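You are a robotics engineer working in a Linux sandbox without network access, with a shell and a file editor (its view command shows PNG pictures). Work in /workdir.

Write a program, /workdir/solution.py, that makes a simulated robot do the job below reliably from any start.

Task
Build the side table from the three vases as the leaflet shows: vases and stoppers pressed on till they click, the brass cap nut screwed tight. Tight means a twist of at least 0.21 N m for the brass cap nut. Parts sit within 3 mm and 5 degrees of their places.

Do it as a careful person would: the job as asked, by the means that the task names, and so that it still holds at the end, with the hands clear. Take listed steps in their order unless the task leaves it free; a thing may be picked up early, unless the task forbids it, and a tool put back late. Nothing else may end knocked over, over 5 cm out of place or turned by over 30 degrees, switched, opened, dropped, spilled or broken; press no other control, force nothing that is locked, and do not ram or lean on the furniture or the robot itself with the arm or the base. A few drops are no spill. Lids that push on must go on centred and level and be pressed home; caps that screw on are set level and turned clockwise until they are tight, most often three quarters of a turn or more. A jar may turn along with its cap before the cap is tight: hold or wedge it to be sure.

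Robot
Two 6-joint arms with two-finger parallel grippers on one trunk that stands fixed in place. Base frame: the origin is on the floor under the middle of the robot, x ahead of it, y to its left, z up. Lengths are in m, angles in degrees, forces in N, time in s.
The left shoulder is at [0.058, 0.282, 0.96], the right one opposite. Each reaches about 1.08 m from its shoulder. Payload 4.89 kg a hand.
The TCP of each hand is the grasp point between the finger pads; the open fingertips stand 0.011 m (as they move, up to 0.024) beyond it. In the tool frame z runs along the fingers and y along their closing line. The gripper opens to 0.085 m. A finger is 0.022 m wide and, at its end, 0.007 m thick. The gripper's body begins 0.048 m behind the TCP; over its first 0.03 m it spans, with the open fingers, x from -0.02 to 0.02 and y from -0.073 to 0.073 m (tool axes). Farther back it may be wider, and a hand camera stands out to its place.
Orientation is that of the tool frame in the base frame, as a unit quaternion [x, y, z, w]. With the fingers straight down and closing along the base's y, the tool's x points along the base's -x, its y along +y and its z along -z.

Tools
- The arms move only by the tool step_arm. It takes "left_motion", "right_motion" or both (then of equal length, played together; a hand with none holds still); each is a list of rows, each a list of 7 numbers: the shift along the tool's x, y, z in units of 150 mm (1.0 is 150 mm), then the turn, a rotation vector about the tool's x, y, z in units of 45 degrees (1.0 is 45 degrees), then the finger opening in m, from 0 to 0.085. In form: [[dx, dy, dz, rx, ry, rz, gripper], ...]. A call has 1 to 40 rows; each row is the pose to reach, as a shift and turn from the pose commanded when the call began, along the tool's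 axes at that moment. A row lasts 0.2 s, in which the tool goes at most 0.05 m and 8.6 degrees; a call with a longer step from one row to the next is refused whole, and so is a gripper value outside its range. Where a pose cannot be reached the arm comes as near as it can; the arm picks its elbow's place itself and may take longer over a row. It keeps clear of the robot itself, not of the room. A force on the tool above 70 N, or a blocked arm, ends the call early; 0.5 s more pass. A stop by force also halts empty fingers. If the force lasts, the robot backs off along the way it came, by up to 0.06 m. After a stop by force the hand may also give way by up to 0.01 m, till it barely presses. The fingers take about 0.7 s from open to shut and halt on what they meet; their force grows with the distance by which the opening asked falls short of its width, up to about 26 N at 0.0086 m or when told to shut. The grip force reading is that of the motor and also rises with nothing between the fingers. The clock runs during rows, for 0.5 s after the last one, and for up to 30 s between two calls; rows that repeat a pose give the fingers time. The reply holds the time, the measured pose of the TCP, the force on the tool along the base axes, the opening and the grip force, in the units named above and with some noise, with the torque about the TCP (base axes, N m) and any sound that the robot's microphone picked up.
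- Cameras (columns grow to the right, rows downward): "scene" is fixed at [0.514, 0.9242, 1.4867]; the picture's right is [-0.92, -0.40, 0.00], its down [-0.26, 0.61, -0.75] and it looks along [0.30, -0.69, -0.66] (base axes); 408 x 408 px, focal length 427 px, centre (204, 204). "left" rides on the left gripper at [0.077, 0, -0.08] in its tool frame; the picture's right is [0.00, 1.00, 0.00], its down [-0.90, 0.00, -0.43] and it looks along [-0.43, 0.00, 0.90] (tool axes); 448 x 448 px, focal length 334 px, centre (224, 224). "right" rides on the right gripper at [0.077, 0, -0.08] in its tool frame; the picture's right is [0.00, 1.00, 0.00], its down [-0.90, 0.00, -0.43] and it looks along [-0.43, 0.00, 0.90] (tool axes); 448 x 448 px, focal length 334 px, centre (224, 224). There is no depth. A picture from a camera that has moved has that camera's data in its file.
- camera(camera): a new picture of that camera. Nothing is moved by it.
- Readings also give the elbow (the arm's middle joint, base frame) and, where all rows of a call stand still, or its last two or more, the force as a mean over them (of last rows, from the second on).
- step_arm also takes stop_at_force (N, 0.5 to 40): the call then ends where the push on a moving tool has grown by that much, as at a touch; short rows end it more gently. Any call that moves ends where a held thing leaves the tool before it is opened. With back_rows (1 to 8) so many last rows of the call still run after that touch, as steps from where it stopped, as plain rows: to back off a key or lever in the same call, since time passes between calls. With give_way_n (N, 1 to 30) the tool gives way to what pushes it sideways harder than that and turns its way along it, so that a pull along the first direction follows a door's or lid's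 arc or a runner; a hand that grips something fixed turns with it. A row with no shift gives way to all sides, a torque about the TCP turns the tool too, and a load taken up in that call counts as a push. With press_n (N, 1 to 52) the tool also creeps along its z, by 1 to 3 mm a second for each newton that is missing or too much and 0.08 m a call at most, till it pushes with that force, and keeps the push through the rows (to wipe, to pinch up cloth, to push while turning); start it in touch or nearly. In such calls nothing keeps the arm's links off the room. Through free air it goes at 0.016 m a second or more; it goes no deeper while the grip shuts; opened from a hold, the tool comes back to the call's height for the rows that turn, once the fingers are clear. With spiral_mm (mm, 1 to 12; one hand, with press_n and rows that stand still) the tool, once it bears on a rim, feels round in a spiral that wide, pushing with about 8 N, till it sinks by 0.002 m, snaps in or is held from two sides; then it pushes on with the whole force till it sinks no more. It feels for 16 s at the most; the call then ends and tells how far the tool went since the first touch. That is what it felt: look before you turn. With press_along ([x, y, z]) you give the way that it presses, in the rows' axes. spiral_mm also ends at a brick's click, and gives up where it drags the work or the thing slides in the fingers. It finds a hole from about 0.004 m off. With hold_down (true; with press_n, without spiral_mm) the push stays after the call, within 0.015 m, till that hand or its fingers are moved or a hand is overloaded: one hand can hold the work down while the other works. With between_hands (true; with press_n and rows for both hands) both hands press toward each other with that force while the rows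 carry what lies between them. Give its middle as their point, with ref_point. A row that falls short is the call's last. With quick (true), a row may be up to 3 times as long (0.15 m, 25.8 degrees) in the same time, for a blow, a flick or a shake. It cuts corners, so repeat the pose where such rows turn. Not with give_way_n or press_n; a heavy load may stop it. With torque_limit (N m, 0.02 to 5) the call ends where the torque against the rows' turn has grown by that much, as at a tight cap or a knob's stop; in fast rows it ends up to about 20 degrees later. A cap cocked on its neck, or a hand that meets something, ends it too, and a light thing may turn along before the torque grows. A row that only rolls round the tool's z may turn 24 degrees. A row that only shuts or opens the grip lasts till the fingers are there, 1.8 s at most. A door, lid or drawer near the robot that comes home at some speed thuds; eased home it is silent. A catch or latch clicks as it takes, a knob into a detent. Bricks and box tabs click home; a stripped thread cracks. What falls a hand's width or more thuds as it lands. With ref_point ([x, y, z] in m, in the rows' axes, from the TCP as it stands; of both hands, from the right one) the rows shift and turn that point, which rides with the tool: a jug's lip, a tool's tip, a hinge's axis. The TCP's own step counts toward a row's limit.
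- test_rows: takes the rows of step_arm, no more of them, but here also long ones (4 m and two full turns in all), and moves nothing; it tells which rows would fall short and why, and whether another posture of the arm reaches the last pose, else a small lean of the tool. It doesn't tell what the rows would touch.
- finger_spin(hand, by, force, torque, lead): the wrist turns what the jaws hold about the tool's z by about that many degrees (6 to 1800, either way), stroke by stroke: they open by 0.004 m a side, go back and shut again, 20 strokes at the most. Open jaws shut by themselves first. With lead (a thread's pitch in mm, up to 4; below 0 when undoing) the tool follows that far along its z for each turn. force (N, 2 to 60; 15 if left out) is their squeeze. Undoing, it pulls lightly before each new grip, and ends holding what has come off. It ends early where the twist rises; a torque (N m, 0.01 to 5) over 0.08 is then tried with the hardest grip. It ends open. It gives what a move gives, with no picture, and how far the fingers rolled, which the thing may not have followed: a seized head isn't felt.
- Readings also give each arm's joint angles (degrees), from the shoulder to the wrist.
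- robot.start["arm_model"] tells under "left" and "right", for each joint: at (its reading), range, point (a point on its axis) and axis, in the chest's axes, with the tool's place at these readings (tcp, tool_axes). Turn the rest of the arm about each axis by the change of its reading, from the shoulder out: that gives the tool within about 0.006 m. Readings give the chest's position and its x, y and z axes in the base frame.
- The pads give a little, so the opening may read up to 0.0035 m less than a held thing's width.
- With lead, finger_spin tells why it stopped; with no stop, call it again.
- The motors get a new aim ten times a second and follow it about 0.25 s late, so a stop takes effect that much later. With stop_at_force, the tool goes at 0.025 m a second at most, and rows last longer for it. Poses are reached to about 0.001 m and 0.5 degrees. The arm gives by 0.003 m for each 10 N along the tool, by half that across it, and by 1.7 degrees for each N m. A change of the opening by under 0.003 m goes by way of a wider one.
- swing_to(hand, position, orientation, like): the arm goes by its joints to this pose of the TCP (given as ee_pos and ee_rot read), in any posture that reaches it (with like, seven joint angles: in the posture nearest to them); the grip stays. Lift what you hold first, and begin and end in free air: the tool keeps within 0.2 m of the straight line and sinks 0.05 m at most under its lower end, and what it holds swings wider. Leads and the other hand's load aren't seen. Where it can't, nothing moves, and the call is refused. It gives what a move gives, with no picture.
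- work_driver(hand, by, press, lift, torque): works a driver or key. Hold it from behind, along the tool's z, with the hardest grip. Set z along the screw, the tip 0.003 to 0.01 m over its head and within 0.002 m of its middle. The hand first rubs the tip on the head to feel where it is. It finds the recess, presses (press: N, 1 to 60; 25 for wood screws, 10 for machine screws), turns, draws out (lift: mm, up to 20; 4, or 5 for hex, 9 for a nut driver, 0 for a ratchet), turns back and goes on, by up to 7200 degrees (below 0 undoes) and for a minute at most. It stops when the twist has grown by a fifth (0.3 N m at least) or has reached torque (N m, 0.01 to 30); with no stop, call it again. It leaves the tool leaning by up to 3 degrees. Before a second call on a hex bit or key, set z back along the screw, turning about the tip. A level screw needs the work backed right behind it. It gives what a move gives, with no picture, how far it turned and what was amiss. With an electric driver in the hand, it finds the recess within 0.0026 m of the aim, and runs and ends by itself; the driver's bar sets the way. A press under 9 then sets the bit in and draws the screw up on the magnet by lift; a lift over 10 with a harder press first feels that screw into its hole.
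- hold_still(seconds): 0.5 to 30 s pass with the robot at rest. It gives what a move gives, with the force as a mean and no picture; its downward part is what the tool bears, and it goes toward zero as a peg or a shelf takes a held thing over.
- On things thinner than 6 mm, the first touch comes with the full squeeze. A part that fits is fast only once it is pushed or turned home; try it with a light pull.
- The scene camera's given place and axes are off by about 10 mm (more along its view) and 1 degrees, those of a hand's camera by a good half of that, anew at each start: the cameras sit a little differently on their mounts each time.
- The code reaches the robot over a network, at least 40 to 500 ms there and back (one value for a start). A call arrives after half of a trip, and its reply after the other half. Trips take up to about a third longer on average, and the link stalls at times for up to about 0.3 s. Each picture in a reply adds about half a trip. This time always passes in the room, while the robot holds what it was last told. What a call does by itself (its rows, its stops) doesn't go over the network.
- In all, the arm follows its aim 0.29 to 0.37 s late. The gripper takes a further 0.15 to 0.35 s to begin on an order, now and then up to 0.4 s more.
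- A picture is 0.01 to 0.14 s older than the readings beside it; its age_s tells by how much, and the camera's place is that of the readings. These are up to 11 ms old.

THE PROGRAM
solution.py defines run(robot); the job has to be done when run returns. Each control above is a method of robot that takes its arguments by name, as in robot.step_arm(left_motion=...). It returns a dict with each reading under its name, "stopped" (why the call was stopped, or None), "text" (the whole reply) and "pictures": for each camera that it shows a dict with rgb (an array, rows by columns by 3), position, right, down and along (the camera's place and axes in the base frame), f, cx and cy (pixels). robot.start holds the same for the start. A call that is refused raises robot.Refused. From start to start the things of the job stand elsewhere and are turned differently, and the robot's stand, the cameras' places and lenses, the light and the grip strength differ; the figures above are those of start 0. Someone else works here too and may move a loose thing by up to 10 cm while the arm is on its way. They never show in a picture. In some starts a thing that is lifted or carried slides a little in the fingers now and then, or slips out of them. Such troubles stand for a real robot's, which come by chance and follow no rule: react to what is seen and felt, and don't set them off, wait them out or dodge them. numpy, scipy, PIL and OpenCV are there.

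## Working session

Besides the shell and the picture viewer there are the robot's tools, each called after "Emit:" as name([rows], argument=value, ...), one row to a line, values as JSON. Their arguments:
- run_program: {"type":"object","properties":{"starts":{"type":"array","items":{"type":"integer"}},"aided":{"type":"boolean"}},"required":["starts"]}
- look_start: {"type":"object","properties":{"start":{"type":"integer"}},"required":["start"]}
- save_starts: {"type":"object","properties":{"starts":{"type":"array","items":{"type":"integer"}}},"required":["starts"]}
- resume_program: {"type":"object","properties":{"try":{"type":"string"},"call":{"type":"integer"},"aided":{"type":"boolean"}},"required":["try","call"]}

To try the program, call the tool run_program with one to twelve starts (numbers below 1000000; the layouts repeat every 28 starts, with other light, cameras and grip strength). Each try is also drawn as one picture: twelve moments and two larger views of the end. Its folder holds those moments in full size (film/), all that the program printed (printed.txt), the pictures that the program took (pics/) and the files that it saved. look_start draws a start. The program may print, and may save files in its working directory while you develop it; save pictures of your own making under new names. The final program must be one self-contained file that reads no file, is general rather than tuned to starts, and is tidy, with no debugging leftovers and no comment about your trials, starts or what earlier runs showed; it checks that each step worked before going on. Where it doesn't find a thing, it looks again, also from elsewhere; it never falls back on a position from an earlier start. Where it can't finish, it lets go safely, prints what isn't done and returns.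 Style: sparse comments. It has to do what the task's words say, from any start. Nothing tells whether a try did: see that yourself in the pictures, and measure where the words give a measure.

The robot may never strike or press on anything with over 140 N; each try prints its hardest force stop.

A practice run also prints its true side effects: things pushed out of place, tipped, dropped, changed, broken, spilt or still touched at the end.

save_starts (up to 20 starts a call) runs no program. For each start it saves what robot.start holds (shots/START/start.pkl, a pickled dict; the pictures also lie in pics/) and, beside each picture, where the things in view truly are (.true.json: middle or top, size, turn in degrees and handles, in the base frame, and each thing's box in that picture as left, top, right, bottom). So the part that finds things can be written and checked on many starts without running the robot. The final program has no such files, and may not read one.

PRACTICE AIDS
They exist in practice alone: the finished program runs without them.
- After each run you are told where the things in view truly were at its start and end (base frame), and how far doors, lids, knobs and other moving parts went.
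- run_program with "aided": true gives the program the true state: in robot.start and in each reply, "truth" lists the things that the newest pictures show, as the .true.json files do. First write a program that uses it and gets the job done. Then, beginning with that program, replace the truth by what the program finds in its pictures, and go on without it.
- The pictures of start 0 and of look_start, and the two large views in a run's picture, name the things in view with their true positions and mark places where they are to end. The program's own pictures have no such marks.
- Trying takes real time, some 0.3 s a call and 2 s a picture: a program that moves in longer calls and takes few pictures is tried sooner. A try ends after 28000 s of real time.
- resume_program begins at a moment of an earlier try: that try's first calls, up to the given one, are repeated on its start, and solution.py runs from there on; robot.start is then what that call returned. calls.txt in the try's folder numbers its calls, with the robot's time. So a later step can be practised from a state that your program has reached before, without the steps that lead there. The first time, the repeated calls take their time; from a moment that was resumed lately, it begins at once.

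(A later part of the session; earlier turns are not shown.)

```bash
cd /workdir && cat src/d_vision.py src/e_plan.py
```

```text
def ramp(value, zero, one):
    return np.clip((value - zero) / (one - zero), 0, 1)


def sample(image, pixels):
    shape = pixels.shape[:-1] + image.shape[2:]
    if not pixels.size:
        return np.zeros(shape)
    places = pixels.reshape(len(pixels), -1, 2).astype(np.float32)
    return cv2.remap(image, places, None, cv2.INTER_LINEAR, borderMode=cv2.BORDER_REPLICATE).reshape(shape)


class Picture:
    """A hand camera's picture; the arm's mount correction is applied to its given pose."""

    def __init__(self, arm, shot):
        self.arm = arm
        self.place = np.array(shot["position"], float)
        self.axes = np.column_stack([shot["right"], shot["down"], shot["along"]])
        self.focal, self.centre = shot["f"], np.array([shot["cx"], shot["cy"]]) - 0.5
        self.rgb = cv2.GaussianBlur(np.asarray(shot["rgb"], np.float32) / 255, (0, 0), 0.7)
        self.tones = self.rgb @ np.float32([[33, 70, 35], [33, -70, 35], [33, 0, -70]])
        self.fingers = [box for box in arm.boxes() + arm.other.boxes() if ((box - self.place) @ self.axes[:, 2]).min() > 0.02]

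    @property
    def eye(self):
        return self.place + self.axes @ self.arm.mount[:3]

    def project(self, points):
        seen = (points - self.eye) @ (self.axes @ turn(self.arm.mount[3:]))
        return self.centre + self.focal * seen[..., :2] / seen[..., 2:].clip(0.01)

    def shows(self, point):
        return (np.abs(self.project(point) - self.centre) < self.centre).all()

    def clear_of(self, shells, margin=2):
        """Mask of the pixels that neither the fingers nor the given shells cover."""
        mask = np.zeros(self.rgb.shape[:2], np.float32)
        mask[3:-3, 3:-3] = 1
        for shell in [*self.fingers, *shells]:
            hull = cv2.convexHull(self.project(shell).round().astype(np.int32))
            cv2.fillConvexPoly(mask, hull, 0)
        return cv2.erode(mask, cv2.getStructuringElement(cv2.MORPH_ELLIPSE, (2 * margin + 1,) * 2))

    def colours(self):
        """How well each pixel suits each colour, judged against the work surface."""
        logs = np.log(self.rgb + 0.016)
        tint = np.dstack([logs[..., 0] - logs[..., 1], logs[..., 1] - logs[..., 2], logs[..., 1]])
        usual = np.array([0.06, 0.11, -0.45])
        pixels = self.project(grid((0.66, 0.9), (-0.3, 0.6), 0.01, TABLE))
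        spots = sample(tint, pixels)[sample(self.clear_of([]), pixels) > 0.5]
        spots = spots[(np.abs(spots - usual) < [0.1, 0.1, 0.4]).all(-1)]
        if len(spots) > 80:
            tint += usual - np.median(spots, 0)
        red, yellow, light = np.moveaxis(tint, -1, 0)
        return {
            "white": ramp(red + yellow, 0.12, 0.06) * ramp(red, -0.2, -0.1) * ramp(light, -0.85, -0.6),
            "teal": ramp(red, -0.04, -0.25),
            "yellow": ramp(yellow, 0.2, 0.45) * ramp(yellow - 1.8 * red, 0, 0.15),
            "wood": ramp(red, 0.11, 0.2) * ramp(yellow - 1.8 * red, 0.1, -0.05),
        }

    def outline(self, part, others):
        """The part's visible edges: points in its own frame and their normals in the picture."""
        shells = [thing.world(shell) for thing in [part, *others] for shell in thing.shells]
        depths = [np.linalg.norm(shell.mean(0) - self.eye) for shell in shells]
        points, normals = [np.zeros((0, 3))], [np.zeros((0, 2))]
        for own, shell, depth in zip(part.shells, shells, depths):
            pixels = self.project(shell)
            loop = cv2.convexHull(pixels.astype(np.float32), returnPoints=False)[:, 0]
            loop = np.r_[loop, loop[0]]
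            run = np.r_[0, np.linalg.norm(np.diff(pixels[loop], axis=0), axis=1).cumsum()]
            if run[-1] < 45:
                continue
            stations = np.linspace(0, run[-1], int(np.clip(run[-1] / 4, 16, 120)), endpoint=False)
            edge = np.column_stack([np.interp(stations, run, column) for column in own[loop].T])
            pixels = self.project(part.world(edge))
            along = unit(np.roll(pixels, -1, 0) - np.roll(pixels, 1, 0))
            shown = sample(self.clear_of([s for s, d in zip(shells, depths) if d < depth]), pixels) > 0.5
            points.append(edge[shown])
            normals.append(along[shown, ::-1] * [1, -1])
        return np.concatenate(points), np.concatenate(normals)

    def contrast(self, pixels, normals, span=0.75):
        change = sample(self.tones, pixels + span * normals) - sample(self.tones, pixels - span * normals)
        return np.linalg.norm(change, axis=-1)


def grid(xs, ys, step, z):
    x, y = np.meshgrid(np.arange(*xs, step), np.arange(*ys, step), indexing="ij")
    return np.stack([x, y, np.full_like(x, z)], -1)


class Edges:
    """The picture's edges that lie within reach of a part's outline."""

    def __init__(self, picture, part, others, reach):
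        self.picture, self.part = picture, part
        self.points, self.normals = picture.outline(part, others)
        pixels = picture.project(part.world(self.points))
        offsets = np.arange(-reach - 0.5, reach + 0.6, 0.5)
        normals = self.normals[:, None]
        contrast = np.mean([picture.contrast(pixels[:, None] + offsets[:, None] * normals
                                             + side * normals[..., ::-1] * [1, -1], normals) for side in (-1, 1)], 0)
        before, middle, after = contrast[:, :-2], contrast[:, 1:-1], contrast[:, 2:]
        peaks = (middle > before) * (middle >= after) * middle / (middle + 6)
        best = np.arange(len(pixels)), (peaks * np.exp(-0.5 * (offsets[1:-1] / reach) ** 2)).argmax(1)
        vertex = (after - before)[best] / (2 * middle - before - after)[best].clip(1e-3)
        self.found = pixels + (offsets[1:-1][best[1]] + 0.25 * vertex.clip(-1, 1))[:, None] * self.normals
        askew = picture.contrast(self.found, self.normals[:, ::-1] * [1, -1]) / middle[best].clip(0.1)
        self.weights = ramp(peaks[best], 0.15, 0.45) * ramp(askew, 0.8, 0.4)

    def misses(self, foot, axes):
        return dot(self.picture.project(foot + self.points @ axes.T) - self.found, self.normals)

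    def hits(self):
        part, picture = self.part, self.picture
        margin = 0.4 + 0.0003 * picture.focal / np.linalg.norm(part.world(self.points) - picture.eye, axis=1)
        return self.weights * ramp(np.abs(self.misses(part.foot, part.axes)) / margin, 2, 1)


def softened(misses, scale):
    return np.sign(misses) * scale * np.sqrt(np.log1p((misses / scale) ** 2))


def slide(part, pictures, others, shifts, turns=((0, 0, 0),)):
    """Moves the part by that shift and turn about its waist which puts most of its outline on edges."""
    waist = part.waist * UP
    angles = np.linalg.norm(turns, axis=1)
    shifts, turns = np.reshape(shifts, (-1, 3)), turn(np.array(turns, float)) @ part.axes
    score, count = np.zeros((len(shifts), len(turns))), 20
    for picture in pictures:
        points, normals = picture.outline(part, others)
        placed = part.world(waist) + shifts[:, None, None] + (points - waist) @ turns.transpose(0, 2, 1)
        pixels = picture.project(placed)
        contrast = (picture.contrast(pixels, normals, 1.2) - picture.contrast(pixels, normals[:, ::-1] * [1, -1], 1.2)).clip(0)
        score += (contrast / (contrast + 5)).sum(-1)
        count += len(points)
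    score *= 1 - 3 * np.linalg.norm(shifts, axis=1)[:, None] - 0.3 * angles
    shift, axes = np.unravel_index(score.argmax(), score.shape)
    part.foot, part.axes = part.world(waist) + shifts[shift] - turns[axes] @ waist, turns[axes]
    return score.max() / count


def refine(part, pictures, others, freedom):
    """Fits the outline to the edges and returns the share of it that they bear out.

    Each row of freedom is a likely shift and turn of the part about its waist.
    """
    waist = part.waist * UP
    pivot, upright = part.world(waist), part.axes

    def posed(amounts):
        change = amounts @ freedom
        axes = turn(change[3:]) @ upright
        return pivot + change[:3] - axes @ waist, axes

    def cost(amounts):
        return np.concatenate([amounts, *(e.weights * softened(e.misses(*posed(amounts)), reach / 4) for e in edges)])

    amounts = np.zeros(len(freedom))
    for reach in (5, 3, 2, 2):
        edges = [Edges(picture, part, others, reach) for picture in pictures]
        amounts = least_squares(cost, amounts, max_nfev=12).x
        part.foot, part.axes = posed(amounts)
    hits = np.concatenate([e.hits() for e in edges])
    return hits.sum() / max(len(hits), 20)


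def likeness(part, picture, others, feet):
    """How well the colours suit the part standing at these places, and the share of it in view."""
    clear = picture.clear_of([thing.world(shell) for thing in others for shell in thing.shells])
    colour = picture.colours[part.colour] * clear
    inside, outside = (picture.project(feet[..., None, :] + revolved([(part.belly, k * part.radius) for k in rings], 12))
                       for rings in ((0.6, 0.85), (1.3,)))
    shown = sample(clear, inside).mean(-1)
    return (sample(colour, inside).mean(-1) - 0.7 * sample(colour, outside).mean(-1)) / np.maximum(shown, 0.5), shown


def track(part, picture, others, within):
    """Fits a standing part near its supposed place; returns the share of its outline that is borne out."""
    step = 1.5 * np.linalg.norm(part.world(part.seat * UP) - picture.eye) / picture.focal
    slide(part, [picture], others, grid((-within, within), (-within, within), step, 0))
    slack = 0.0005 if picture.arm.mount.any() else 0.01
    return refine(part, [picture], others, np.diag([0.01, 0.01, slack / 2, slack, slack, 0])[:5])


def stands(part, picture, others, update=True):
    """Tells whether the part is still where it was last seen."""
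    foot, axes, middle = part.foot, part.axes, part.middle
    sure = track(part, picture, others, 0.005)
    note('spot' if update else 'review', part.name, round(sure, 2), off(part))  # DEV
    shift = (part.middle - middle) * [1, 1, 0]
    there = sure > LIKELY and np.linalg.norm(shift) < 0.005
    part.foot, part.axes = foot + (there and update) * shift, axes
    return there


def spot(part, picture, others, within):
    """Like track, but the colour has to suit as well."""
    return track(part, picture, others, within) * ramp(likeness(part, picture, others, part.foot)[0], 0, 0.4)


def patches(part, pictures, others):
    """The places on the work surface whose colours suit the part."""
    feet = grid((0.5, 1.2), (-0.55, 0.75), max(part.radius / 8, 0.005), part.rest)
    guesses = []
    for picture in pictures:
        score = likeness(part, picture, others, feet)[0]
        for _ in range(3):
            foot = feet.reshape(-1, 3)[score.argmax()]
            if score.max() > 0.25 and all(np.linalg.norm(foot - guess) > 0.012 for guess in guesses):
                guesses.append(foot)
            score[np.linalg.norm(feet - foot, axis=-1) < 1.5 * part.radius] = 0
    return guesses


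def settle(part, pictures, others, places, within):
    """Finds at which of the places the part rests, and in what way; tells whether it was found."""
    fits = [(LIKELY, part.foot, part.axes)]
    fallen = [leaning(yaw, lean) for lean in range(15, 181, 15)
              for yaw in np.linspace(0, 360, 2 + int(24 * np.sin(np.radians(lean))))[1:] if part.side]
    for place in places:
        seen = sorted(pictures, key=lambda picture: likeness(part, picture, others, place)[1])[-2:]
        step = 1.5 * min(np.linalg.norm(place - picture.eye) / picture.focal for picture in seen)
        shifts = grid((-within, within), (-within, within), step, 0)
        for ways, slack in (([np.eye(3)], 0), (fallen, 0.1)):
            trials = []
            for axes in ways:
                part.foot, part.axes = part.resting(place, axes)
                trials.append((slide(part, seen, others, shifts), part.foot, part.axes))
            for _, part.foot, part.axes in sorted(trials, key=lambda trial: trial[0])[-6:]:
                freedom = np.diag([0.01, 0.01, slack / 70, slack, slack, slack])
                freedom[3:, :3] = np.cross(freedom[3:, 3:], part.world(part.waist * UP) - part.middle)
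                sure = refine(part, seen, others, freedom)
                note('settle', part.name, round(part.lean), round(sure, 2), part.middle)  # DEV
                if not slack or part.lean > ASKEW:
                    fits.append((sure - slack / 2, part.foot, part.axes))
    sure, part.foot, part.axes = max(fits, key=lambda fit: fit[0])
    return sure > LIKELY


def mind_hole(nut, pictures):
    """The nut's outline is much the same either way round, so its dark hole decides."""
    picture, way = max(itertools.product(pictures, (1, -1)),
                       key=lambda sight: sight[1] * unit(sight[0].eye - nut.foot) @ nut.axes[:, 2])
    rings = revolved([(nut.seat * (way > 0), radius) for radius in (0.001, 0.003, 0.008)], 12)
    light = sample(picture.tones, picture.project(nut.world(rings)))[:, 0]
    note('hole', way, np.percentile(light[:24], 25) / np.median(light[24:]))  # DEV
    if (np.percentile(light[:24], 25) < 0.82 * np.median(light[24:])) == (way > 0):
        nut.foot, nut.axes = nut.world(nut.seat * UP), nut.axes * [1, -1, -1]


def search(part, pictures, others, near):
    """Looks for a standing part all over the work surface; tells whether it was found."""
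    best, last = (SURE, None), part.foot
    for guess in patches(part, pictures, others):
        fits = []
        for picture in pictures:
            part.stand(guess)
            if likeness(part, picture, others, guess)[1] > 0.45 and picture.shows(part.world(part.seat * UP)):
                fits.append((spot(part, picture, others, 0.025), part.foot))
        if fits:
            scores = [score for score, _ in fits]
            score = (max(scores) + sum(scores) / (len(scores) + 0.3)) / 2
            score -= 0.1 * ramp(np.linalg.norm(guess[:2] - near[:2]), 0.15, 0.6)
            if score > best[0]:
                best = score, fits[np.argmax(scores)][1]
    part.stand(last if best[1] is None else best[1])
    return best[1] is not None


def calibrate(arms, pictures, parts):
    """Fits the cameras' mounts and the standing parts' places to all pictures at once."""
    spread = np.tile([0.005] * 3 + [0.01] * 3, len(arms))
    feet = [part.foot for part in parts]
    sightings, edges = [], []
    for picture, (part, foot) in itertools.product(pictures, zip(parts, feet)):
        others = [other for other in parts if other is not part]
        if likeness(part, picture, others, foot)[1] > 0.3 and spot(part, picture, others, 0.03) > SURE:
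            sightings.append((picture, part, others))
            edges.append(Edges(picture, part, others, 2))
        part.stand(foot)

    def cost(values):
        for arm, mount in zip(arms, (values[:len(spread)] * spread).reshape(-1, 6)):
            arm.mount = mount
        for part, foot, shift in zip(parts, feet, values[len(spread):].reshape(-1, 2)):
< truncated lines 290-303 >
...idth / 2, fingertip(width)
    side = np.array([(.005, half + .003, tip - .006, .007), (-.005, half + .003, tip - .006, .007),
                     (0, half + .005, tip - .022, .012), (0, half + .01, tip - .042, .015),
                     (0, .028 + half / 2, -.06, .026), (.08, .012, -.09, .03)])
    return np.r_[side, side * [1, -1, 1, 1], [(0, 0, -.09, .04), (0, 0, -.135, .047), (0, 0, -.19, .047)]]


def wide(part):
    return min(part.girth + 0.026, OPEN)


def setback(part):
    """How far the TCP stays behind the part's waist, so that the fingertips clear what is below."""
    return 0.019 if part.waist < 0.02 else 0.008


def grasp_pose(part, foot, yaw, tilt, roll):
    pose = np.r_[foot + part.waist * UP, yaw, tilt, roll]
    return shifted(pose, -setback(part) * frame(pose)[:, 2])


def poses_about(arm, part, handle, axes, back=0):
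    """The poses with these tool axes that grip the part at a handle point."""
    return np.c_[handle - (setback(part) + back) * axes[:, :, 2], angles_of(axes, arm.bearing(handle))]


def slices(part, foot):
    """Cylinders x, y, radius, bottom, top round the part standing upright."""
    x, y, z = foot
    return [(x, y, max(a[1], b[1]) + 0.001, z + a[0], z + b[0]) for lump in part.lumps for a, b in zip(lump, lump[1:])]


def bound(points):
    middle = (points.min(0) + points.max(0))[:2] / 2
    return *middle, np.linalg.norm(points[:, :2] - middle, axis=1).max(), points[:, 2].min(), points[:, 2].max()


def distances(points, cylinders):
    cx, cy, radius, bottom, top = np.transpose(cylinders)
    x, y, z = np.moveaxis(points, -1, 0)[..., None]
    aside, above = np.hypot(x - cx, y - cy) - radius, np.maximum(bottom - z, z - top)
    return np.hypot(aside.clip(0), above.clip(0)).min(-1)


def view_pose(target, distance, yaw, tilt, roll):
    pose = np.r_[target, yaw, tilt, roll]
    return shifted(pose, -frame(pose) @ (CAMERA + distance * GAZE))


class Room:
    """The known things, and the choice of poses and routes that keep clear of them."""

    def __init__(self, arms, tower):
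        self.arms, self.tower = arms, tower
        self.parts, self.homes, self.leaflet, self.snags = [], [], [], []

    def fence_leaflet(self):
        """Closes the strip behind the base and the top, as far as no part stands in it."""
        x, y = self.tower.foot[:2] + [0.21, -0.07]
        free = max([y] + [part.foot[1] + part.radius + 0.08 for part in self.parts if part.foot[0] > x - 0.1])
        self.leaflet = [(x, along, 0.06, TABLE, TABLE + 0.3) for along in np.arange(free, y + 0.57, 0.08)]

    def others(self, part):
        return [other for other in self.parts if other is not part]

    def spheres(self, arm, poses, wrist, width):
        joints, spare, links = arm.solve(poses, wrist)
        local = hand_spheres(width)
        if arm.held:
            rim = revolved([(0, 0.5 * arm.held.radius), (arm.held.belly, arm.held.radius)], 10)
            local = np.r_[local, np.c_[arm.held_foot + rim @ arm.held_axes.T, np.zeros(len(rim))]]
        centres = poses[:, None, :3] + local[:, :3] @ frame(poses).transpose(0, 2, 1)
        return np.concatenate([centres, links], 1), np.r_[local[:, 3], [0.055] * links.shape[1]], joints, spare

    def cylinders(self, arm, ignore):
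        """Upright cylinders round everything the arm must avoid.

        Work on a part is planned without that part and without the other arm, which will make way.
        """
        found = list(self.leaflet)
        for part in self.parts:
            if part is not ignore and part is not arm.held:
                found += [bound(part.world(shell)) for shell in part.shells] if part.lean > ASKEW else slices(part, part.foot)
        if not ignore:
            other = arm.other
            centres, radii, *_ = self.spheres(other, other.pose[None], other.wrist, other.width)
            found += [(x, y, r, z - r, z + r) for (x, y, z), r in zip(centres[0], radii + 0.02)]
        return found

    def risk(self, arm, poses, ignore=None, wrist=None, width=None):
        """A cost for each pose; BLOCKED or more means out of reach or in collision."""
        poses, wrist = np.array(poses, float), wrist or arm.wrist
        centres, radii, joints, spare = self.spheres(arm, poses.reshape(-1, 6), wrist, width or arm.width)
        table = np.hypot((0.55 - centres[..., 0]).clip(0), (centres[..., 2] - TABLE).clip(0))
        gaps = np.minimum(distances(centres, self.cylinders(arm, ignore)), table) - radii
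        joints[:, 4] *= wrist
        margin = np.minimum(joints - Arm.LOW, Arm.HIGH - joints).min(1)
        cost = (ramp(gaps, 0.03, 0) ** 2).sum(1) + ramp(spare, 0.04, 0.01) + ramp(margin, 8, 0)
        cost += ramp((centres[..., 2] - radii).min(1) - TABLE, 0.15, 0.08)
        for snag in self.snags:
            cost += 20 * ramp(np.linalg.norm((poses - snag) * [1, 1, 1, .001, .001, .001], axis=-1).ravel(), 0.04, 0)
        cost += 2 * BLOCKED * (ramp(gaps.min(1), 0.003, -0.003) + 10 * ((spare < 0.006) | (margin < 0)))
        return cost.reshape(poses.shape[:-1])

    def best(self, arm, poses, **options):
        costs = self.risk(arm, poses, **options) + np.linspace(0, 0.5, len(poses))
        if costs.min() >= BLOCKED:
            raise Trouble(f"the {arm.side} arm has no clear pose")
        return np.array(poses[costs.argmin()], float)

    def toll(self, arm, start, goal):
        """The mean risk of a straight move, which may leave a tight spot but not enter one."""
        risk = self.risk(arm, [start, *sampled([start, goal], 0.02)])
        blocked = risk[:-1] >= BLOCKED
        return np.inf if (blocked[1:] > blocked[:-1]).any() else risk.mean()

    def route(self, arm, goal):
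        """The cheapest way over stops that lie above and behind both ends."""
        start, stops = arm.pose, []
        high = max(start[2], goal[2])
        for pose in (start, goal):
            for x, z in itertools.product((pose[0], pose[0] - 0.08, 0.65, 0.55),
                                          (pose[2] + 0.05, pose[2] + 0.12, high, high + 0.12, high + 0.22)):
                place = [min(x, pose[0]), pose[1], z]
                stops.append(np.r_[place, pose[3] + arm.bearing(place) - arm.bearing(pose), pose[4:]])
            stops += [stops[-2] * [1, 1, 1, 1, 0.3, 1], shifted(pose, -0.08 * frame(pose)[:, 2])]
        stops = np.unique(stops, axis=0)
        stops = np.r_[[start, goal], stops[self.risk(arm, stops) < BLOCKED]]
        costs = np.linalg.norm((stops[:, None] - stops) * [1, 1, 1, .001, .001, .001], axis=-1) + 0.03
        tried = set()
        while True:
            totals, before = dijkstra(costs, indices=0, return_predecessors=True)
            if np.isinf(totals[1]):
                raise Trouble(f"the {arm.side} arm has no clear route")
            chain = [1]
            while chain[0]:
                chain.insert(0, before[chain[0]])
            legs = set(zip(chain, chain[1:])) - tried
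            if not legs:
                return stops[chain[1:]]
            tried |= legs
            for a, b in legs:
                costs[a, b] *= 1 + 3 * self.toll(arm, stops[a], stops[b])

    def yaws(self, arm, place):
        return arm.bearing(place) + np.array(sorted(range(-100, 101, 5), key=abs))

    def grasp_yaw(self, part, foot, arm, tilt, roll):
        """The cost and the yaw of the best way to grip the part on the work surface."""
        yaws = self.yaws(arm, foot)
        poses = [[shifted(grasp_pose(part, foot, yaw, tilt, roll), rise * UP) for rise in (0, 0.05, 0.15)] for yaw in yaws]
        costs = self.risk(arm, poses, part, 1, wide(part)).sum(1) + np.linspace(0, 1.5, len(yaws))
        return costs.min(), yaws[costs.argmin()]

    def standoff(self, part, yaw):
        """Where the held part waits so that the hand's camera sees past it to the tower."""
        return self.tower.world((self.tower.seat + 0.035) * UP) - (0.075 + 0.6 * part.waist) * heading(yaw)

    def seat_yaw(self, part, arm, tilt, roll):
        """The cost and the yaw of the best way to bring the part onto the tower."""
        seat = self.tower.place_for(part)
        yaws = self.yaws(arm, seat)
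        poses = [[grasp_pose(part, foot, yaw, tilt, roll)
                  for foot in (seat + 0.012 * UP, seat + 0.05 * UP, self.standoff(part, yaw))] for yaw in yaws]
        costs = self.risk(arm, poses, part, 1, wide(part)).sum(1) + np.linspace(0, 1.5, len(yaws))
        return costs.min(), yaws[costs.argmin()]

    def stroke(self, nut, arm, tilt):
        """The first and last yaw of the longest clockwise stroke about the tower's axis."""
        seat = self.tower.place_for(nut)
        ends = []
        for way in (1, -1):
            yaws = arm.bearing(seat) + way * np.arange(0, 81, 2.5)
            poses = [[grasp_pose(nut, seat + rise * UP, yaw, tilt, 0) for rise in (0.012, 0.045)] for yaw in yaws]
            free = np.cumprod(self.risk(arm, poses, nut, 1, wide(nut)).max(1) < BLOCKED).sum()
            ends.append(yaws[max(free - 2, 0)])
        return ends

    def spots(self, part):
        """Free places for the part on the work surface, the most open first."""
        x, y = self.tower.foot[:2]
        spots = np.r_[self.homes, grid((max(x - 0.12, 0.65), x + 0.05), (y - 0.3, y - 0.1), 0.04, TABLE).reshape(-1, 3)]
        room = np.min([np.linalg.norm((spots - other.middle)[:, :2], axis=1) - other.radius for other in self.others(part)], 0)
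        return [spots[k] for k in np.argsort(np.abs(spots[:, 0] - 0.7) / 3 - room.clip(0, 0.15)) if room[k] > part.radius + 0.02]

    def landing(self, arm, part, hold, spots, lean):
        """The cost and the best pose for setting the part down at this lean; hold gives the tool's axes in the part's."""
        poses = []
        for spot in spots:
            for yaw in arm.bearing(spot) + np.array([0, 180] if lean else [0]):
                foot, axes = part.resting(spot, leaning(yaw, lean))
                poses += list(poses_about(arm, part, foot + part.waist * axes[:, 2] + 0.003 * UP, axes @ SPINS @ hold))
        if not poses:
            raise Trouble(f"there is no room for the {part.name}")
        raised = [shifted(pose, 0.05 * UP) for pose in poses]
        costs = self.risk(arm, [poses, raised], part, 1, wide(part)).sum(0)
        costs += 3 * np.linalg.norm((poses - arm.pose) * [1, 1, 1, .003, .003, .003], axis=1) * bool(arm.held)
        return costs.min(), poses[costs.argmin()]

    def righting(self, part):
        """The arm and the angles to pick a fallen part with, and the least lean at which they can set it down."""
        hand, picks = hand_spheres(wide(part)), []
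        for arm, tilt, roll in itertools.product(self.arms, np.arange(6.2, 175, 7.5), (0, 180)):
            upright = grasp_pose(part, np.zeros(3), 0, tilt, roll)
            hold = frame(upright)
            if (distances(upright[:3] + hand[:, :3] @ hold.T, slices(part, np.zeros(3))) > hand[:, 3]).all():
                axes = part.axes @ SPINS @ hold
                poses = [poses_about(arm, part, part.handle, axes, back) for back in (0, 0.035, 0.07)]
                costs = self.risk(arm, poses, part, 1, wide(part)).sum(0) + 6 * np.abs(axes[:, 2, 1])
                picks.append((costs.min(), arm, poses[0][costs.argmin(), 3:], hold))
        spots = self.spots(part)[:4]
        for lean in (0, part.side):
            plans = [(cost + self.landing(arm, part, hold, spots, lean)[0], arm, angles)
                     for cost, arm, angles, hold in picks if cost < BLOCKED]
            cost, arm, angles = min(plans, key=lambda plan: plan[0], default=(BLOCKED, None, None))
            if cost < BLOCKED:
                note('righting', part.name, round(part.lean), lean, round(cost, 1), arm.side, angles)  # DEV
                return arm, angles, lean
        raise Trouble(f"no hand can set the {part.name} upright")

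    def rolling(self, vase):
        """The arm and the poses in which shut fingertips roll a lying vase toward its foot."""
        yaw = np.degrees(np.arctan2(vase.axes[1, 2], vase.axes[0, 2]))
        leans = np.linspace(vase.lean, min(15, vase.lean - 10), 20)
        places = vase.middle + 1.04 * vase.radius * np.outer(np.radians(leans - vase.lean), heading(yaw))
        if (places[-1, :2] < np.minimum([0.59, np.min(self.homes, 0)[1] - 0.02], places[0, :2])).any():
            raise Trouble("it would roll off the work surface")
        stages = [vase.resting(place, leaning(yaw, lean)) for place, lean in zip(places, leans)]
        normal = leaning(0, -max(leans.mean(), 55))[:, 2]
        touches = np.array([foot + axes @ (vase.belly * UP + vase.radius * normal) for foot, axes in stages])
        hand, plans = hand_spheres(0), []
        for arm, by, tilt, roll in itertools.product(self.arms, range(-60, 61, 20), (5, 20, 35, 50), range(-180, 181, 45)):
            angles = [arm.bearing(vase.middle) + by, tilt, roll]
            tool = frame(np.r_[UP, angles])
            corner = tool @ np.r_[(-3 * stages[10][1] @ normal @ tool)[:2].clip(-1, 1) * [0.011, 0.007], fingertip(0)]
            path = np.c_[touches - corner, [angles] * len(touches)]
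            gap = min((distances((pose[:3] + hand[:, :3] @ tool.T - foot) @ axes, slices(vase, np.zeros(3)))
                       - hand[:, 3])[hand[:, 3] > 0.01].min() for pose, (foot, axes) in zip(path, stages))
            cost = self.risk(arm, path[::6], vase, 1, 0.001).mean() + ramp(gap, 0.012, 0.002) + BLOCKED * (gap < 0.002)
            plans.append((cost + tilt / 100, arm, path))
        cost, arm, path = min(plans, key=lambda plan: plan[0])
        note('rolling', vase.name, round(vase.lean), round(yaw), round(cost, 1), arm.side, path[0, 3:])  # DEV
        if cost >= BLOCKED:
            raise Trouble(f"no hand can set the {vase.name} upright")
        return arm, path

    def plan(self, part, seat_costs):
        """The hold (arm, tilt, roll) to pick the part with, and a spot to pass it on at, if one is needed."""
        holds = [(arm, tilt, roll) for arm in self.arms for tilt in TILTS for roll in (180 * arm.sign, -180 * arm.sign)]
        picks = {hold: self.grasp_yaw(part, part.foot, *hold)[0] for hold in {*holds, *seat_costs}}
        plans = [(picks[hold] + cost, hold, None) for hold, cost in seat_costs.items()]
        if min(cost for cost, *_ in plans) >= BLOCKED:
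            first = min(holds, key=lambda hold: picks[hold] + abs(hold[1] - 45) / 10)
            for spot in self.spots(part):
                onward = min(cost + self.grasp_yaw(part, spot, *hold)[0] if cost < BLOCKED else cost
                             for hold, cost in seat_costs.items())
                plans.append((picks[first] + self.grasp_yaw(part, spot, *first)[0] + onward, first, spot))
        cost, hold, spot = min(plans, key=lambda plan: plan[0])
        note('plan', part.name, round(cost, 1), hold[0].side, hold[1:], spot)  # DEV
        if cost >= BLOCKED:
            raise Trouble(f"no hand can get at the {part.name}")
        return hold, spot
```

```bash
cd /workdir && cat src/f_steps.py
```

```text
class Builder:
    def __init__(self, robot):
        self.rig = Rig(robot)
        self.left, self.right = self.arms = self.rig.arms
        self.tower, *_, self.top, self.nut = self.kit = kit()
        self.room = Room(self.arms, self.tower)
        self.todo = self.kit[1:]
        self.worker, self.home, self.troubled = None, None, False

    def build(self):
        self.survey()
        for part in list(self.todo):
            state(self)  # DEV
            step = {self.top: self.lay_top, self.nut: self.screw_nut}.get(part, self.press_on)
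            self.rig.sounds = ""
            for attempt in range(ATTEMPTS):
                self.troubled = attempt > 0
                try:
                    step(part)
                    break
                except Trouble as trouble:
                    print(f"{part.name}: {trouble}")
                    note('TROUBLE', trouble)  # DEV
                    self.let_go()
            else:
                raise Trouble(f"gave up on the {part.name}")
            self.tower.join(part)
            self.room.parts.remove(part)
            self.todo.remove(part)

    # Getting about

    def travel(self, arm, goal):
        if arm.go(*self.room.route(arm, goal), step=0.03 if arm.held else 0.04):
            raise Trouble(f"the {arm.side} arm was stopped on its way")

    def creep(self, arm, goal):
        if arm.go(goal, step=0.01, stop_at_force=5):
            self.room.snags.append(arm.pose)
            raise Trouble(f"the {arm.side} hand met something")

    def park(self, arm):
        place = np.array([0.52, 0.05 + 0.55 * arm.sign, 1.15])
        self.turn_wrist(arm, 1)
        if np.linalg.norm(arm.place - place) > 0.03:
            self.travel(arm, np.r_[place, arm.bearing(place), 35, np.clip(arm.angles[2], -150, 150)])

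    def turn_wrist(self, arm, wrist):
        """Swings between the usual posture and the one that lets the hand lie level and low."""
        place = np.array([0.56, 0.52 * arm.sign, 1.1])
        poses = {1: np.r_[place, 10 * arm.sign, 60, -90], -1: np.r_[place, 10 * arm.sign, 86, 90]}
        if arm.wrist != wrist:
            self.travel(arm, poses[-wrist])
            arm.swing(poses[wrist], wrist)

    # Looking

    def view(self, arm, target, distance, tilt, roll):
        way = np.sign(roll) or arm.sign
        poses = [view_pose(target, distance + more, arm.bearing(target) + way * by, tilt, roll)
                 for more in (0, 0.06, -0.05, 0.12) for by in (20, 30, 40, 10, 55, 0)]
        self.travel(arm, self.room.best(arm, poses))
        return arm.picture()

    def watch(self, arm, target, distance=0.3):
        """Points the free hand's camera at a place from its own side."""
        poses = [view_pose(target, distance + more, arm.bearing(target) + by, tilt, 180 * np.sign(by))
                 for more, tilt in ((0, 82), (0.03, 85), (0.06, 88), (0.05, 70))
                 for by in -arm.sign * np.array([30, 20, 40, 50, -15, -25])]
        self.turn_wrist(arm, 1)
        self.travel(arm, self.room.best(arm, poses))

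    def pictures(self):
        return [arm.picture() for arm in self.arms if arm.wrist > 0]

    def survey(self):
        """Finds all parts and learns how the hand cameras sit on their mounts."""
        pictures = self.pictures()
        for arm, y in ((self.left, 0.36), (self.right, -0.1)):
            arm.go(np.array([0.66, y, 1.2, 0, 0, 0]))
            pictures.append(arm.picture())
        self.tower.stand([0.8, 0.2])
        self.gather([self.top, self.tower], pictures)
        self.room.fence_leaflet()
        for arm, aside in ((self.left, 0.1), (self.right, -0.25)):
            target = self.tower.foot + [0, aside, 0.02]
            for ahead, *sight in ((0, 0.42, 25, 0), (-0.03, 0.38, 10, -90), (0.05, 0.4, 70, -180), (0.03, 0.36, 40, -180)):
                with contextlib.suppress(Trouble):
                    pictures.append(self.view(arm, target + [ahead, 0, 0], *sight))
            self.park(self.left)
        self.gather(self.kit, pictures)
        for part in self.kit:
            if part not in self.room.parts:
                part.stand(self.tower.foot + [0, 0.27 if part is self.top else -0.25, 0])
                pictures += self.look_for(part, lambda shots: search(part, shots, self.room.parts, part.foot))
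                self.room.parts.append(part)
        for arm in (self.right, self.left):
            self.park(arm.other)
            for sight in ((0.2, 65, -180), (0.19, 20, -90), (0.19, 15, 0)):
                with contextlib.suppress(Trouble):
                    pictures.append(self.view(arm, self.tower.world(self.tower.seat * UP), *sight))
        misfit = calibrate(self.arms, pictures, self.kit)
        note('calibrated', misfit, [a.mount for a in self.arms], [off(p) for p in self.kit])  # DEV
        if misfit > 0.4:
            raise Trouble("the pictures do not agree with each other")
        self.room.homes = [part.foot for part in self.kit if part.side]
        self.room.fence_leaflet()

    def gather(self, parts, pictures):
        # Glare can turn any stopper white, so the white one is sought last.
        for part in sorted(parts, key=lambda part: (part.name == "white stopper", -part.radius)):
            if part not in self.room.parts and search(part, pictures, self.room.parts, self.tower.foot):
                self.room.parts.append(part)

    def look_down(self, place, tilt, roll, distance=0.42):
        arm = self.left if place[1] > self.tower.foot[1] else self.right
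        self.park(arm.other)
        self.turn_wrist(arm, 1)
        arm.opening = OPEN
        return self.view(arm, np.r_[place[:2], TABLE], distance, tilt, roll if arm.angles[2] > 0 else -roll)

    def look_for(self, part, shows):
        """Takes pictures from one place after another until they show the part; returns them."""
        pictures, last = [], part.middle
        part.stand(last)
        for aside, tilt, roll in (((0, 0), 45, 180), ((0, 0), 10, 90), ((0, -0.15), 50, 180), ((0, 0.15), 50, 180),
                                  ((-0.12, 0), 10, 90), ((0.1, -0.3), 60, 180), ((0, 0.3), 30, 90)):
            with contextlib.suppress(Trouble):
                pictures.append(self.look_down(last[:2] + aside, tilt, roll))
                if len(pictures) > 1 and shows(pictures):
                    note('found', part.name, round(part.lean), off(part))  # DEV
                    return pictures
        raise Trouble(f"the {part.name} is nowhere to be seen")

    def find(self, part):
        """Finds a part that has moved or fallen, and checks from close by how it rests."""
        others = self.room.others(part)

        def shows(pictures):
            if not settle(part, pictures, others, patches(part, pictures[-2:], others), 0.02):
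                return False
            for sight in ((20, 90), (50, 180)):
                with contextlib.suppress(Trouble):
                    pictures.append(self.look_down(part.middle, *sight, 0.17 + 2.5 * part.radius))
            found = settle(part, pictures[-2:], others, [np.r_[part.middle[:2], part.rest]], 0.009)
            if found and part is self.nut:
                mind_hole(part, pictures[-2:])
            return found

        self.look_for(part, shows)

    def review(self, part):
        """Checks that the part and its neighbours are where they were, and finds those that are not."""
        if self.troubled:
            self.find(part)
        picture = self.look_down(part.middle, 45, 180)
        for thing in self.todo:
            others = self.room.others(thing)
            shown = thing is part or likeness(thing, picture, others, thing.foot)[1] > 0.9
            if shown and not stands(thing, picture, others, update=False):
                try:
                    self.find(thing)
                except Trouble:
                    if thing is part:
                        raise

    def follow_part(self, picture, part):
        if not stands(part, picture, self.room.others(part)):
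            raise Trouble("it is not where it was")

    def follow_tower(self, pictures):
        """Fits the tower in the pictures; returns how far it was from where it was thought to be."""
        tower, others = self.tower, self.room.others(self.tower)
        last = tower.foot
        for attempt in range(2):
            tower.stand(tower.foot)
            slide(tower, pictures, others, grid((-0.008, 0.008), (-0.008, 0.008), 0.001, 0))
            sure = refine(tower, pictures, others, np.diag([0.01, 0.01, 0.0002, 0.001, 0.001, 0])[:5])
            note('tower', round(sure, 2), off(tower), tower.world(tower.seat * UP))  # DEV
            if sure > 0.45:
                return np.linalg.norm(tower.foot - last)
            tower.stand(last)
            if attempt or not search(tower, pictures, others, last):
                self.let_go()
                self.find(tower)
                raise Trouble("the base was not where it had been")

    def measure_hold(self, arm, pictures):
        """Fits the held part in the pictures; returns how far its foot was from where it was thought to be."""
        part, others = arm.held, self.room.others(arm.held)
        last, across = part.foot, arm.axes[:, 1]
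        if part is self.top:
            slide(part, pictures, others, np.outer(np.linspace(-0.012, 0.008, 21), UP),
                  np.outer(np.linspace(-0.1, 0.1, 21), arm.axes[:, 0]))
            slide(part, pictures, others, grid((-0.03, 0.03), (-0.03, 0.03), 0.001, 0))
            freedom = np.diag([0.01, 0.01, 0.003, 0.02, 0.02, 0])[:5]
        else:
            ahead = unit(np.cross(across, UP))
            shifts = [a * ahead - b * UP for a in np.linspace(-0.012, 0.012, 31) for b in np.linspace(-0.003, 0.012, 11)]
            angles = np.linspace(-0.2, 0.2, 31 if part.waist > 0.05 else 7)
            slide(part, pictures, others, shifts, np.outer(angles, across))
            slide(part, pictures, others, np.zeros(3), np.outer(angles / 2, ahead))
            freedom = np.array([[*0.005 * ahead, 0, 0, 0], [*0.001 * across, 0, 0, 0], [*0.003 * UP, 0, 0, 0],
                                [0, 0, 0, *0.03 * across], [0, 0, 0, *0.01 * ahead]])
        sure = refine(part, pictures, others, freedom)
        note('hold', part.name, round(sure, 2), 'moved', (part.foot - last) * 1000, 'tilt', np.degrees(part.axes[:2, 2]), off(part))  # DEV
        if sure < 0.4:
            arm.carry_along()
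            raise Trouble("it cannot be made out in the fingers")
        arm.take(part)
        return np.linalg.norm((part.foot - last)[:2])

    def on_tower(self, part, arm):
        """Looks whether a part that was let go over the tower rests on it, and fits its height."""
        seat, last = self.tower.place_for(part), part.foot
        if np.linalg.norm((last - seat)[:2]) > 0.03:
            return False
        self.park(arm.other)
        self.watch(arm, seat + part.belly * UP)
        pictures, others = [arm.picture()], self.room.others(part)
        part.foot, part.axes = seat, np.eye(3)
        slide(part, pictures, others, np.outer(np.arange(-0.001, 0.011, 0.0005), UP))
        sure = refine(part, pictures, others, np.diag([0.0003, 0.0003, 0.003, 0.005, 0.005, 0])[:5])
        note('on tower', part.name, round(sure, 2), self.height_over(part), off(part))  # DEV
        return sure > 0.45

    def height_over(self, part):
        return part.foot[2] - self.tower.place_for(part)[2]

    # Picking up and putting down

    def close_on(self, arm, part):
        arm.grip(0)
        if abs(arm.width - part.girth) > 0.004:
            raise Trouble("the fingers did not close on it")
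        arm.take(part)

    def hover(self, arm, part, pose):
        self.park(arm.other)
        arm.opening = wide(part)
        self.travel(arm, pose)
        self.worker = arm

    def pick(self, part, arm, angles, way):
        """Comes at the part from the given way, grips and lifts it."""
        def pose(share):
            return grasp_pose(part, part.handle - part.waist * UP + share * way, *angles)

        self.hover(arm, part, pose(1))
        self.follow_part(arm.picture(), part)
        for share in (0.5, 0, 0):
            self.creep(arm, pose(share))
            self.follow_part(arm.picture(), part)
            if np.linalg.norm(pose(0)[:3] - arm.place) < 0.0012:
                break
        self.home = np.r_[part.middle[:2], TABLE]
        self.close_on(arm, part)
        arm.go(shifted(arm.pose, 0.03 * UP), step=0.01)

    def pick_standing(self, part, hold):
        arm, tilt, roll = hold
        self.pick(part, arm, (self.room.grasp_yaw(part, part.foot, *hold)[1], tilt, roll), 0.09 * UP)

    def put_down(self, arm, pose):
        part = arm.held
        self.travel(arm, shifted(pose, 0.03 * UP))
        arm.go(shifted(pose, -0.012 * UP), step=0.003, stop_at_force=2)
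        self.release(arm, part)
        part.stand(part.middle)

    def landing(self, arm, spots, lean=0):
        return self.room.landing(arm, arm.held, arm.held_axes.T, spots, lean)[1]

    def turn_over(self, part):
        arm, angles, lean = self.room.righting(part)
        self.pick(part, arm, angles, -0.07 * frame(np.r_[UP, angles])[:, 2])
        self.put_down(arm, self.landing(arm, self.room.spots(part)[:4], lean))

    def roll_up(self, vase):
        arm, path = self.room.rolling(vase)
        self.park(arm.other)
        arm.grip(0)
        self.travel(arm, shifted(path[0], 0.04 * UP))
        if arm.go(shifted(path[0], -0.012 * UP), step=0.002, stop_at_force=1.5):
            note('touched', arm.place - path[0, :3], off(vase))  # DEV
            path[:, 2] += arm.place[2] - path[0, 2]
            arm.follow(path, press_n=4, press_along=(-UP @ arm.axes).tolist())
            note('rolled', arm.place - path[-1, :3], arm.read("force"), off(vase))  # DEV
        arm.go(shifted(arm.pose, 0.04 * UP), step=0.004)

    def set_upright(self, part):
        """Stands a fallen part up, by way of its side if it lies on its head."""
        for _ in range(3):
            if part.lean > ASKEW:
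                (self.roll_up if "vase" in part.name else self.turn_over)(part)
                self.find(part)
        if part.lean > ASKEW:
            raise Trouble("it does not stand up")

    def release(self, arm, part):
        arm.grip(wide(part))
        self.worker = None
        away = -0.07 * heading(arm.angles[0]) if part is self.top else 0.045 * UP
        with contextlib.suppress(Trouble):
            arm.go(shifted(arm.pose, away), step=0.02)

    def fetch(self, part, seat_costs):
        """Gets the part into a hand that can fit it; returns that arm."""
        self.review(part)
        self.set_upright(part)
        hold, spot = self.room.plan(part, seat_costs)
        if spot is not None:
            self.pick_standing(part, hold)
            self.put_down(hold[0], self.landing(hold[0], [spot]))
            self.review(part)
            hold, spot = self.room.plan(part, seat_costs)
        self.pick_standing(part, hold)
        return hold[0]

    def let_go(self):
        """Frees the working hand; what it holds stays on the tower if it is caught there, or else goes back."""
        arm, part = self.worker, self.todo[0]
        if arm and arm.held and np.linalg.norm(part.foot - self.tower.place_for(part)) > ENGAGED:
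            with contextlib.suppress(Trouble):
                self.creep(arm, shifted(arm.pose, 0.02 * UP))
            with contextlib.suppress(Trouble):
                self.park(arm.other)
                if arm.held:
                    self.put_down(arm, arm.carrying(self.home, 0) if part is self.top else self.landing(arm, [self.home]))
            if arm.held:
                raise Trouble(f"the {part.name} cannot be put down")
        if self.worker:
            self.release(arm, part)

    # Fitting

    def lower(self, arm, gap, touch):
        """Lines the held part up over the tower and lets it down until it has caught."""
        part = arm.held
        for harder in (0, 2, 4):
            for _ in range(4):
                arm.go(arm.carrying(self.tower.place_for(part) + gap * UP), step=0.02)
                if self.measure_hold(arm, self.pictures()) < 0.0015:
                    break
            arm.go(arm.carrying(self.tower.place_for(part) + gap * UP),
                   arm.carrying(self.tower.place_for(part) - 0.005 * UP), step=0.003, stop_at_force=touch + harder)
            note('lowered', part.name, self.height_over(part), off(part))  # DEV
            if self.height_over(part) < ENGAGED:
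                return
            self.creep(arm, shifted(arm.pose, 0.012 * UP))
            self.follow_tower(self.pictures())
        raise Trouble("it does not go on")

    def push(self, arm, force):
        """Pushes the held part down, giving way sideways."""
        for _ in range(10):
            felt = arm.read("force")
            if felt[2] > force or self.height_over(arm.held) < -0.005:
                return
            arm.nudge(np.r_[0.0001 * felt[:2], -0.003])

    def clicked(self):
        return "snap" in self.rig.sounds.rpartition("pop")[2]

    def press_on(self, part):
        seats = {hold: self.room.seat_yaw(part, *hold) for hold in itertools.product(self.arms, TILTS, (180, -180))}
        costs = {(arm, tilt, roll): cost + abs(tilt - 45) / 5 + (roll * arm.sign > 0)
                 for (arm, tilt, roll), (cost, _) in seats.items()}
        if self.on_tower(part, self.left):
            arm, *angles = hold = min(costs, key=costs.get)
            self.hover(arm, part, grasp_pose(part, part.foot + 0.05 * UP, seats[hold][1], *angles))
        else:
            arm = self.fetch(part, costs)
            for _ in range(3):
                yaw = self.room.seat_yaw(part, arm, *arm.angles[1:])[1]
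                self.travel(arm, arm.carrying(self.room.standoff(part, yaw), yaw))
                self.watch(arm.other, self.tower.place_for(part) + part.belly * UP)
                pictures = self.pictures()
                self.measure_hold(arm, pictures)
                if self.follow_tower(pictures) < 0.01:
                    break
                self.park(arm.other)
            self.lower(arm, 0.028, 5)
            self.push(arm, 9)
        # The fingers may rest on the part below, so they take hold higher up to press again.
        for force in (14, 21):
            if not self.clicked():
                arm.grip(wide(part))
                part.foot, part.axes = self.tower.place_for(part) + 0.002 * UP, np.eye(3)
                self.creep(arm, grasp_pose(part, part.foot + 0.005 * UP, *arm.angles))
                self.close_on(arm, part)
                self.push(arm, force)
                note('REGRIP', self.rig.sounds)  # DEV
        note('pressed', self.rig.sounds, self.height_over(part), off(part))  # DEV
        if not self.clicked():
            raise Trouble("it did not click home")
        self.release(arm, part)

    def lay_top(self, top):
        left, right = self.arms

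        def rim(out):
            return np.r_[top.foot + [-0.112 - out, 0, 0.013], 0, 86, 90]

        if not self.on_tower(top, right):
            self.review(top)
            self.turn_wrist(left, -1)
            self.hover(left, top, shifted(rim(0.07), 0.01 * UP))
            self.watch(right, top.foot, 0.42)
            for out in (0.04, 0, 0):
                self.follow_part(right.picture(), top)
                if np.linalg.norm(left.place - rim(0)[:3]) > 0.003:
                    self.creep(left, rim(out))
            self.home = top.foot
            self.close_on(left, top)
            left.go(shifted(left.pose, 0.04 * UP), step=0.01)
            self.measure_hold(left, self.pictures())
            self.watch(right, self.tower.place_for(top))
            self.follow_tower(self.pictures())
            over = self.tower.place_for(top) + 0.05 * UP
            self.travel(left, self.room.best(left, [left.carrying(over, left.bearing(over) - by) for by in (10, 20, 0, 30)]))
            self.measure_hold(left, self.pictures())
            self.lower(left, 0.031, 2)
            self.release(left, top)
            if not self.on_tower(top, right):
                raise Trouble("it does not lie on the tower")
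        if self.height_over(top) > 0.003:
            raise Trouble("it is not down on the stopper")

    def screw_nut(self, nut):
        left, right = self.arms
        strokes = {tilt: self.room.stroke(nut, left, tilt) for tilt in (15, 20, 25, 30, 35)}
        costs = {(left, tilt, 0): 2000 / max(first - last, 1) + tilt / 20 for tilt, (first, last) in strokes.items()}
        tilt = min(costs, key=costs.get)[1]
        if self.on_tower(nut, right):
            height = self.height_over(nut)
            self.hover(left, nut, grasp_pose(nut, nut.foot + 0.04 * UP, np.mean(strokes[tilt]), tilt, 0))
            self.creep(left, shifted(left.pose, -0.036 * UP))
        else:
            self.fetch(nut, costs)
            first, last = self.room.stroke(nut, left, left.angles[1])
            seat = self.tower.place_for(nut)
            self.travel(left, left.carrying(seat + 0.035 * UP, max(last, left.bearing(seat) - 20)))
            self.watch(right, seat)
            pictures = self.pictures()
            self.measure_hold(left, pictures)
            self.follow_tower(pictures)
            self.lower(left, 0.018, 3)
            self.park(right)
            height = self.start_thread(left, first, last)
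        self.tighten(left, height, tilt, *strokes[tilt])
        self.release(left, nut)
        if 'SHORT' in globals(): return self.on_tower(nut, right)  # DEV
        if not self.on_tower(nut, right) or self.height_over(nut) > 0.003:
            raise Trouble("it is not down on the top")

    def wind(self, arm, yaw):
        """Turns the held nut about its axis to this yaw; tells whether it resisted."""
        foot, start = np.r_[self.tower.place_for(self.nut)[:2], self.nut.foot[2]], arm.angles[0]
        path = [arm.carrying(foot - PITCH * max(start - angle, 0) / 360 * UP, angle) for angle in arc(start, yaw)]
        return arm.go(*path, settle=0, torque_limit=0.2)

    def start_thread(self, arm, first, last):
        """Turns the nut on until a light pull does not lift it; returns how far it still has to go down."""
        for _ in range(3):
            self.push(arm, 2)
            self.wind(arm, first)
            self.push(arm, 2)
            if not self.wind(arm, last):
                arm.nudge((0.002 + 0.0006 * arm.read("force")[2]) * UP)
                pull = arm.rest()[2]
                note('pull', pull, off(self.nut))  # DEV
                if pull < -2:
                    arm.nudge(-0.002 * UP)
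                    return THREAD - PITCH * (first - last) / 360
        self.wind(arm, (first + last) / 2)
        self.creep(arm, shifted(arm.pose, 0.015 * UP))
        raise Trouble("its thread does not take")

    def twist(self, arm):
        """The torque about the tower's axis with which the nut resists being turned clockwise."""
        lever = arm.place - self.tower.place_for(self.nut)
        force = arm.rest()
        return (arm.read("torque") + np.cross(lever, force))[2]

    def tighten(self, arm, height, tilt, first, last):
        nut, seat, tries = self.nut, self.tower.place_for(self.nut), 0
        while height > -0.004:
            arm.grip(nut.girth + 0.014)
            nut.foot, nut.axes = seat + max(height, 0) * UP, np.eye(3)
            arm.go(*(grasp_pose(nut, nut.foot + 0.003 * UP, yaw, tilt, 0) for yaw in arc(arm.angles[0], first)))
            arm.go(grasp_pose(nut, nut.foot, first, tilt, 0))
            self.close_on(arm, nut)
            while arm.angles[0] > last + 1 and self.wind(arm, last):
                twists = []
                while arm.angles[0] > last - 3 and (len(twists) < 5 or twists[-1] > 0.1):
                    arm.go(arm.carrying(nut.foot, arm.angles[0] - 1.5))
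                    twists.append((self.twist(arm) + self.twist(arm)) / 2)
                    note('twist', twists[-1], off(nut))  # DEV
                    held, tries = sum(twists[-3:]) / 3, tries + 1
                    # A weak grip slips on the nut before the ample twist is reached.
                    if held > np.interp(tries, (6, 15, 90), (0.28, 0.245, 0.225)):
                        print(f"The cap nut holds a twist of {held:.2f} N m.")
                        return
            height -= PITCH * (first - arm.angles[0]) / 360
            note('stroke', height, off(nut))  # DEV
            if 'SHORT' in globals(): return  # DEV
        raise Trouble("it does not get tight")


def run(robot):
    builder = Builder(robot)
    try:
        builder.build()
        print("The side table is built.")
    except Trouble as trouble:
        print(f"Stopped: {trouble}. Not fitted: {', '.join(part.name for part in builder.todo)}.")
        with contextlib.suppress(Trouble):
            builder.let_go()
    for arm in builder.arms:
        with contextlib.suppress(Trouble):
            if not arm.held:
                builder.park(arm)
```

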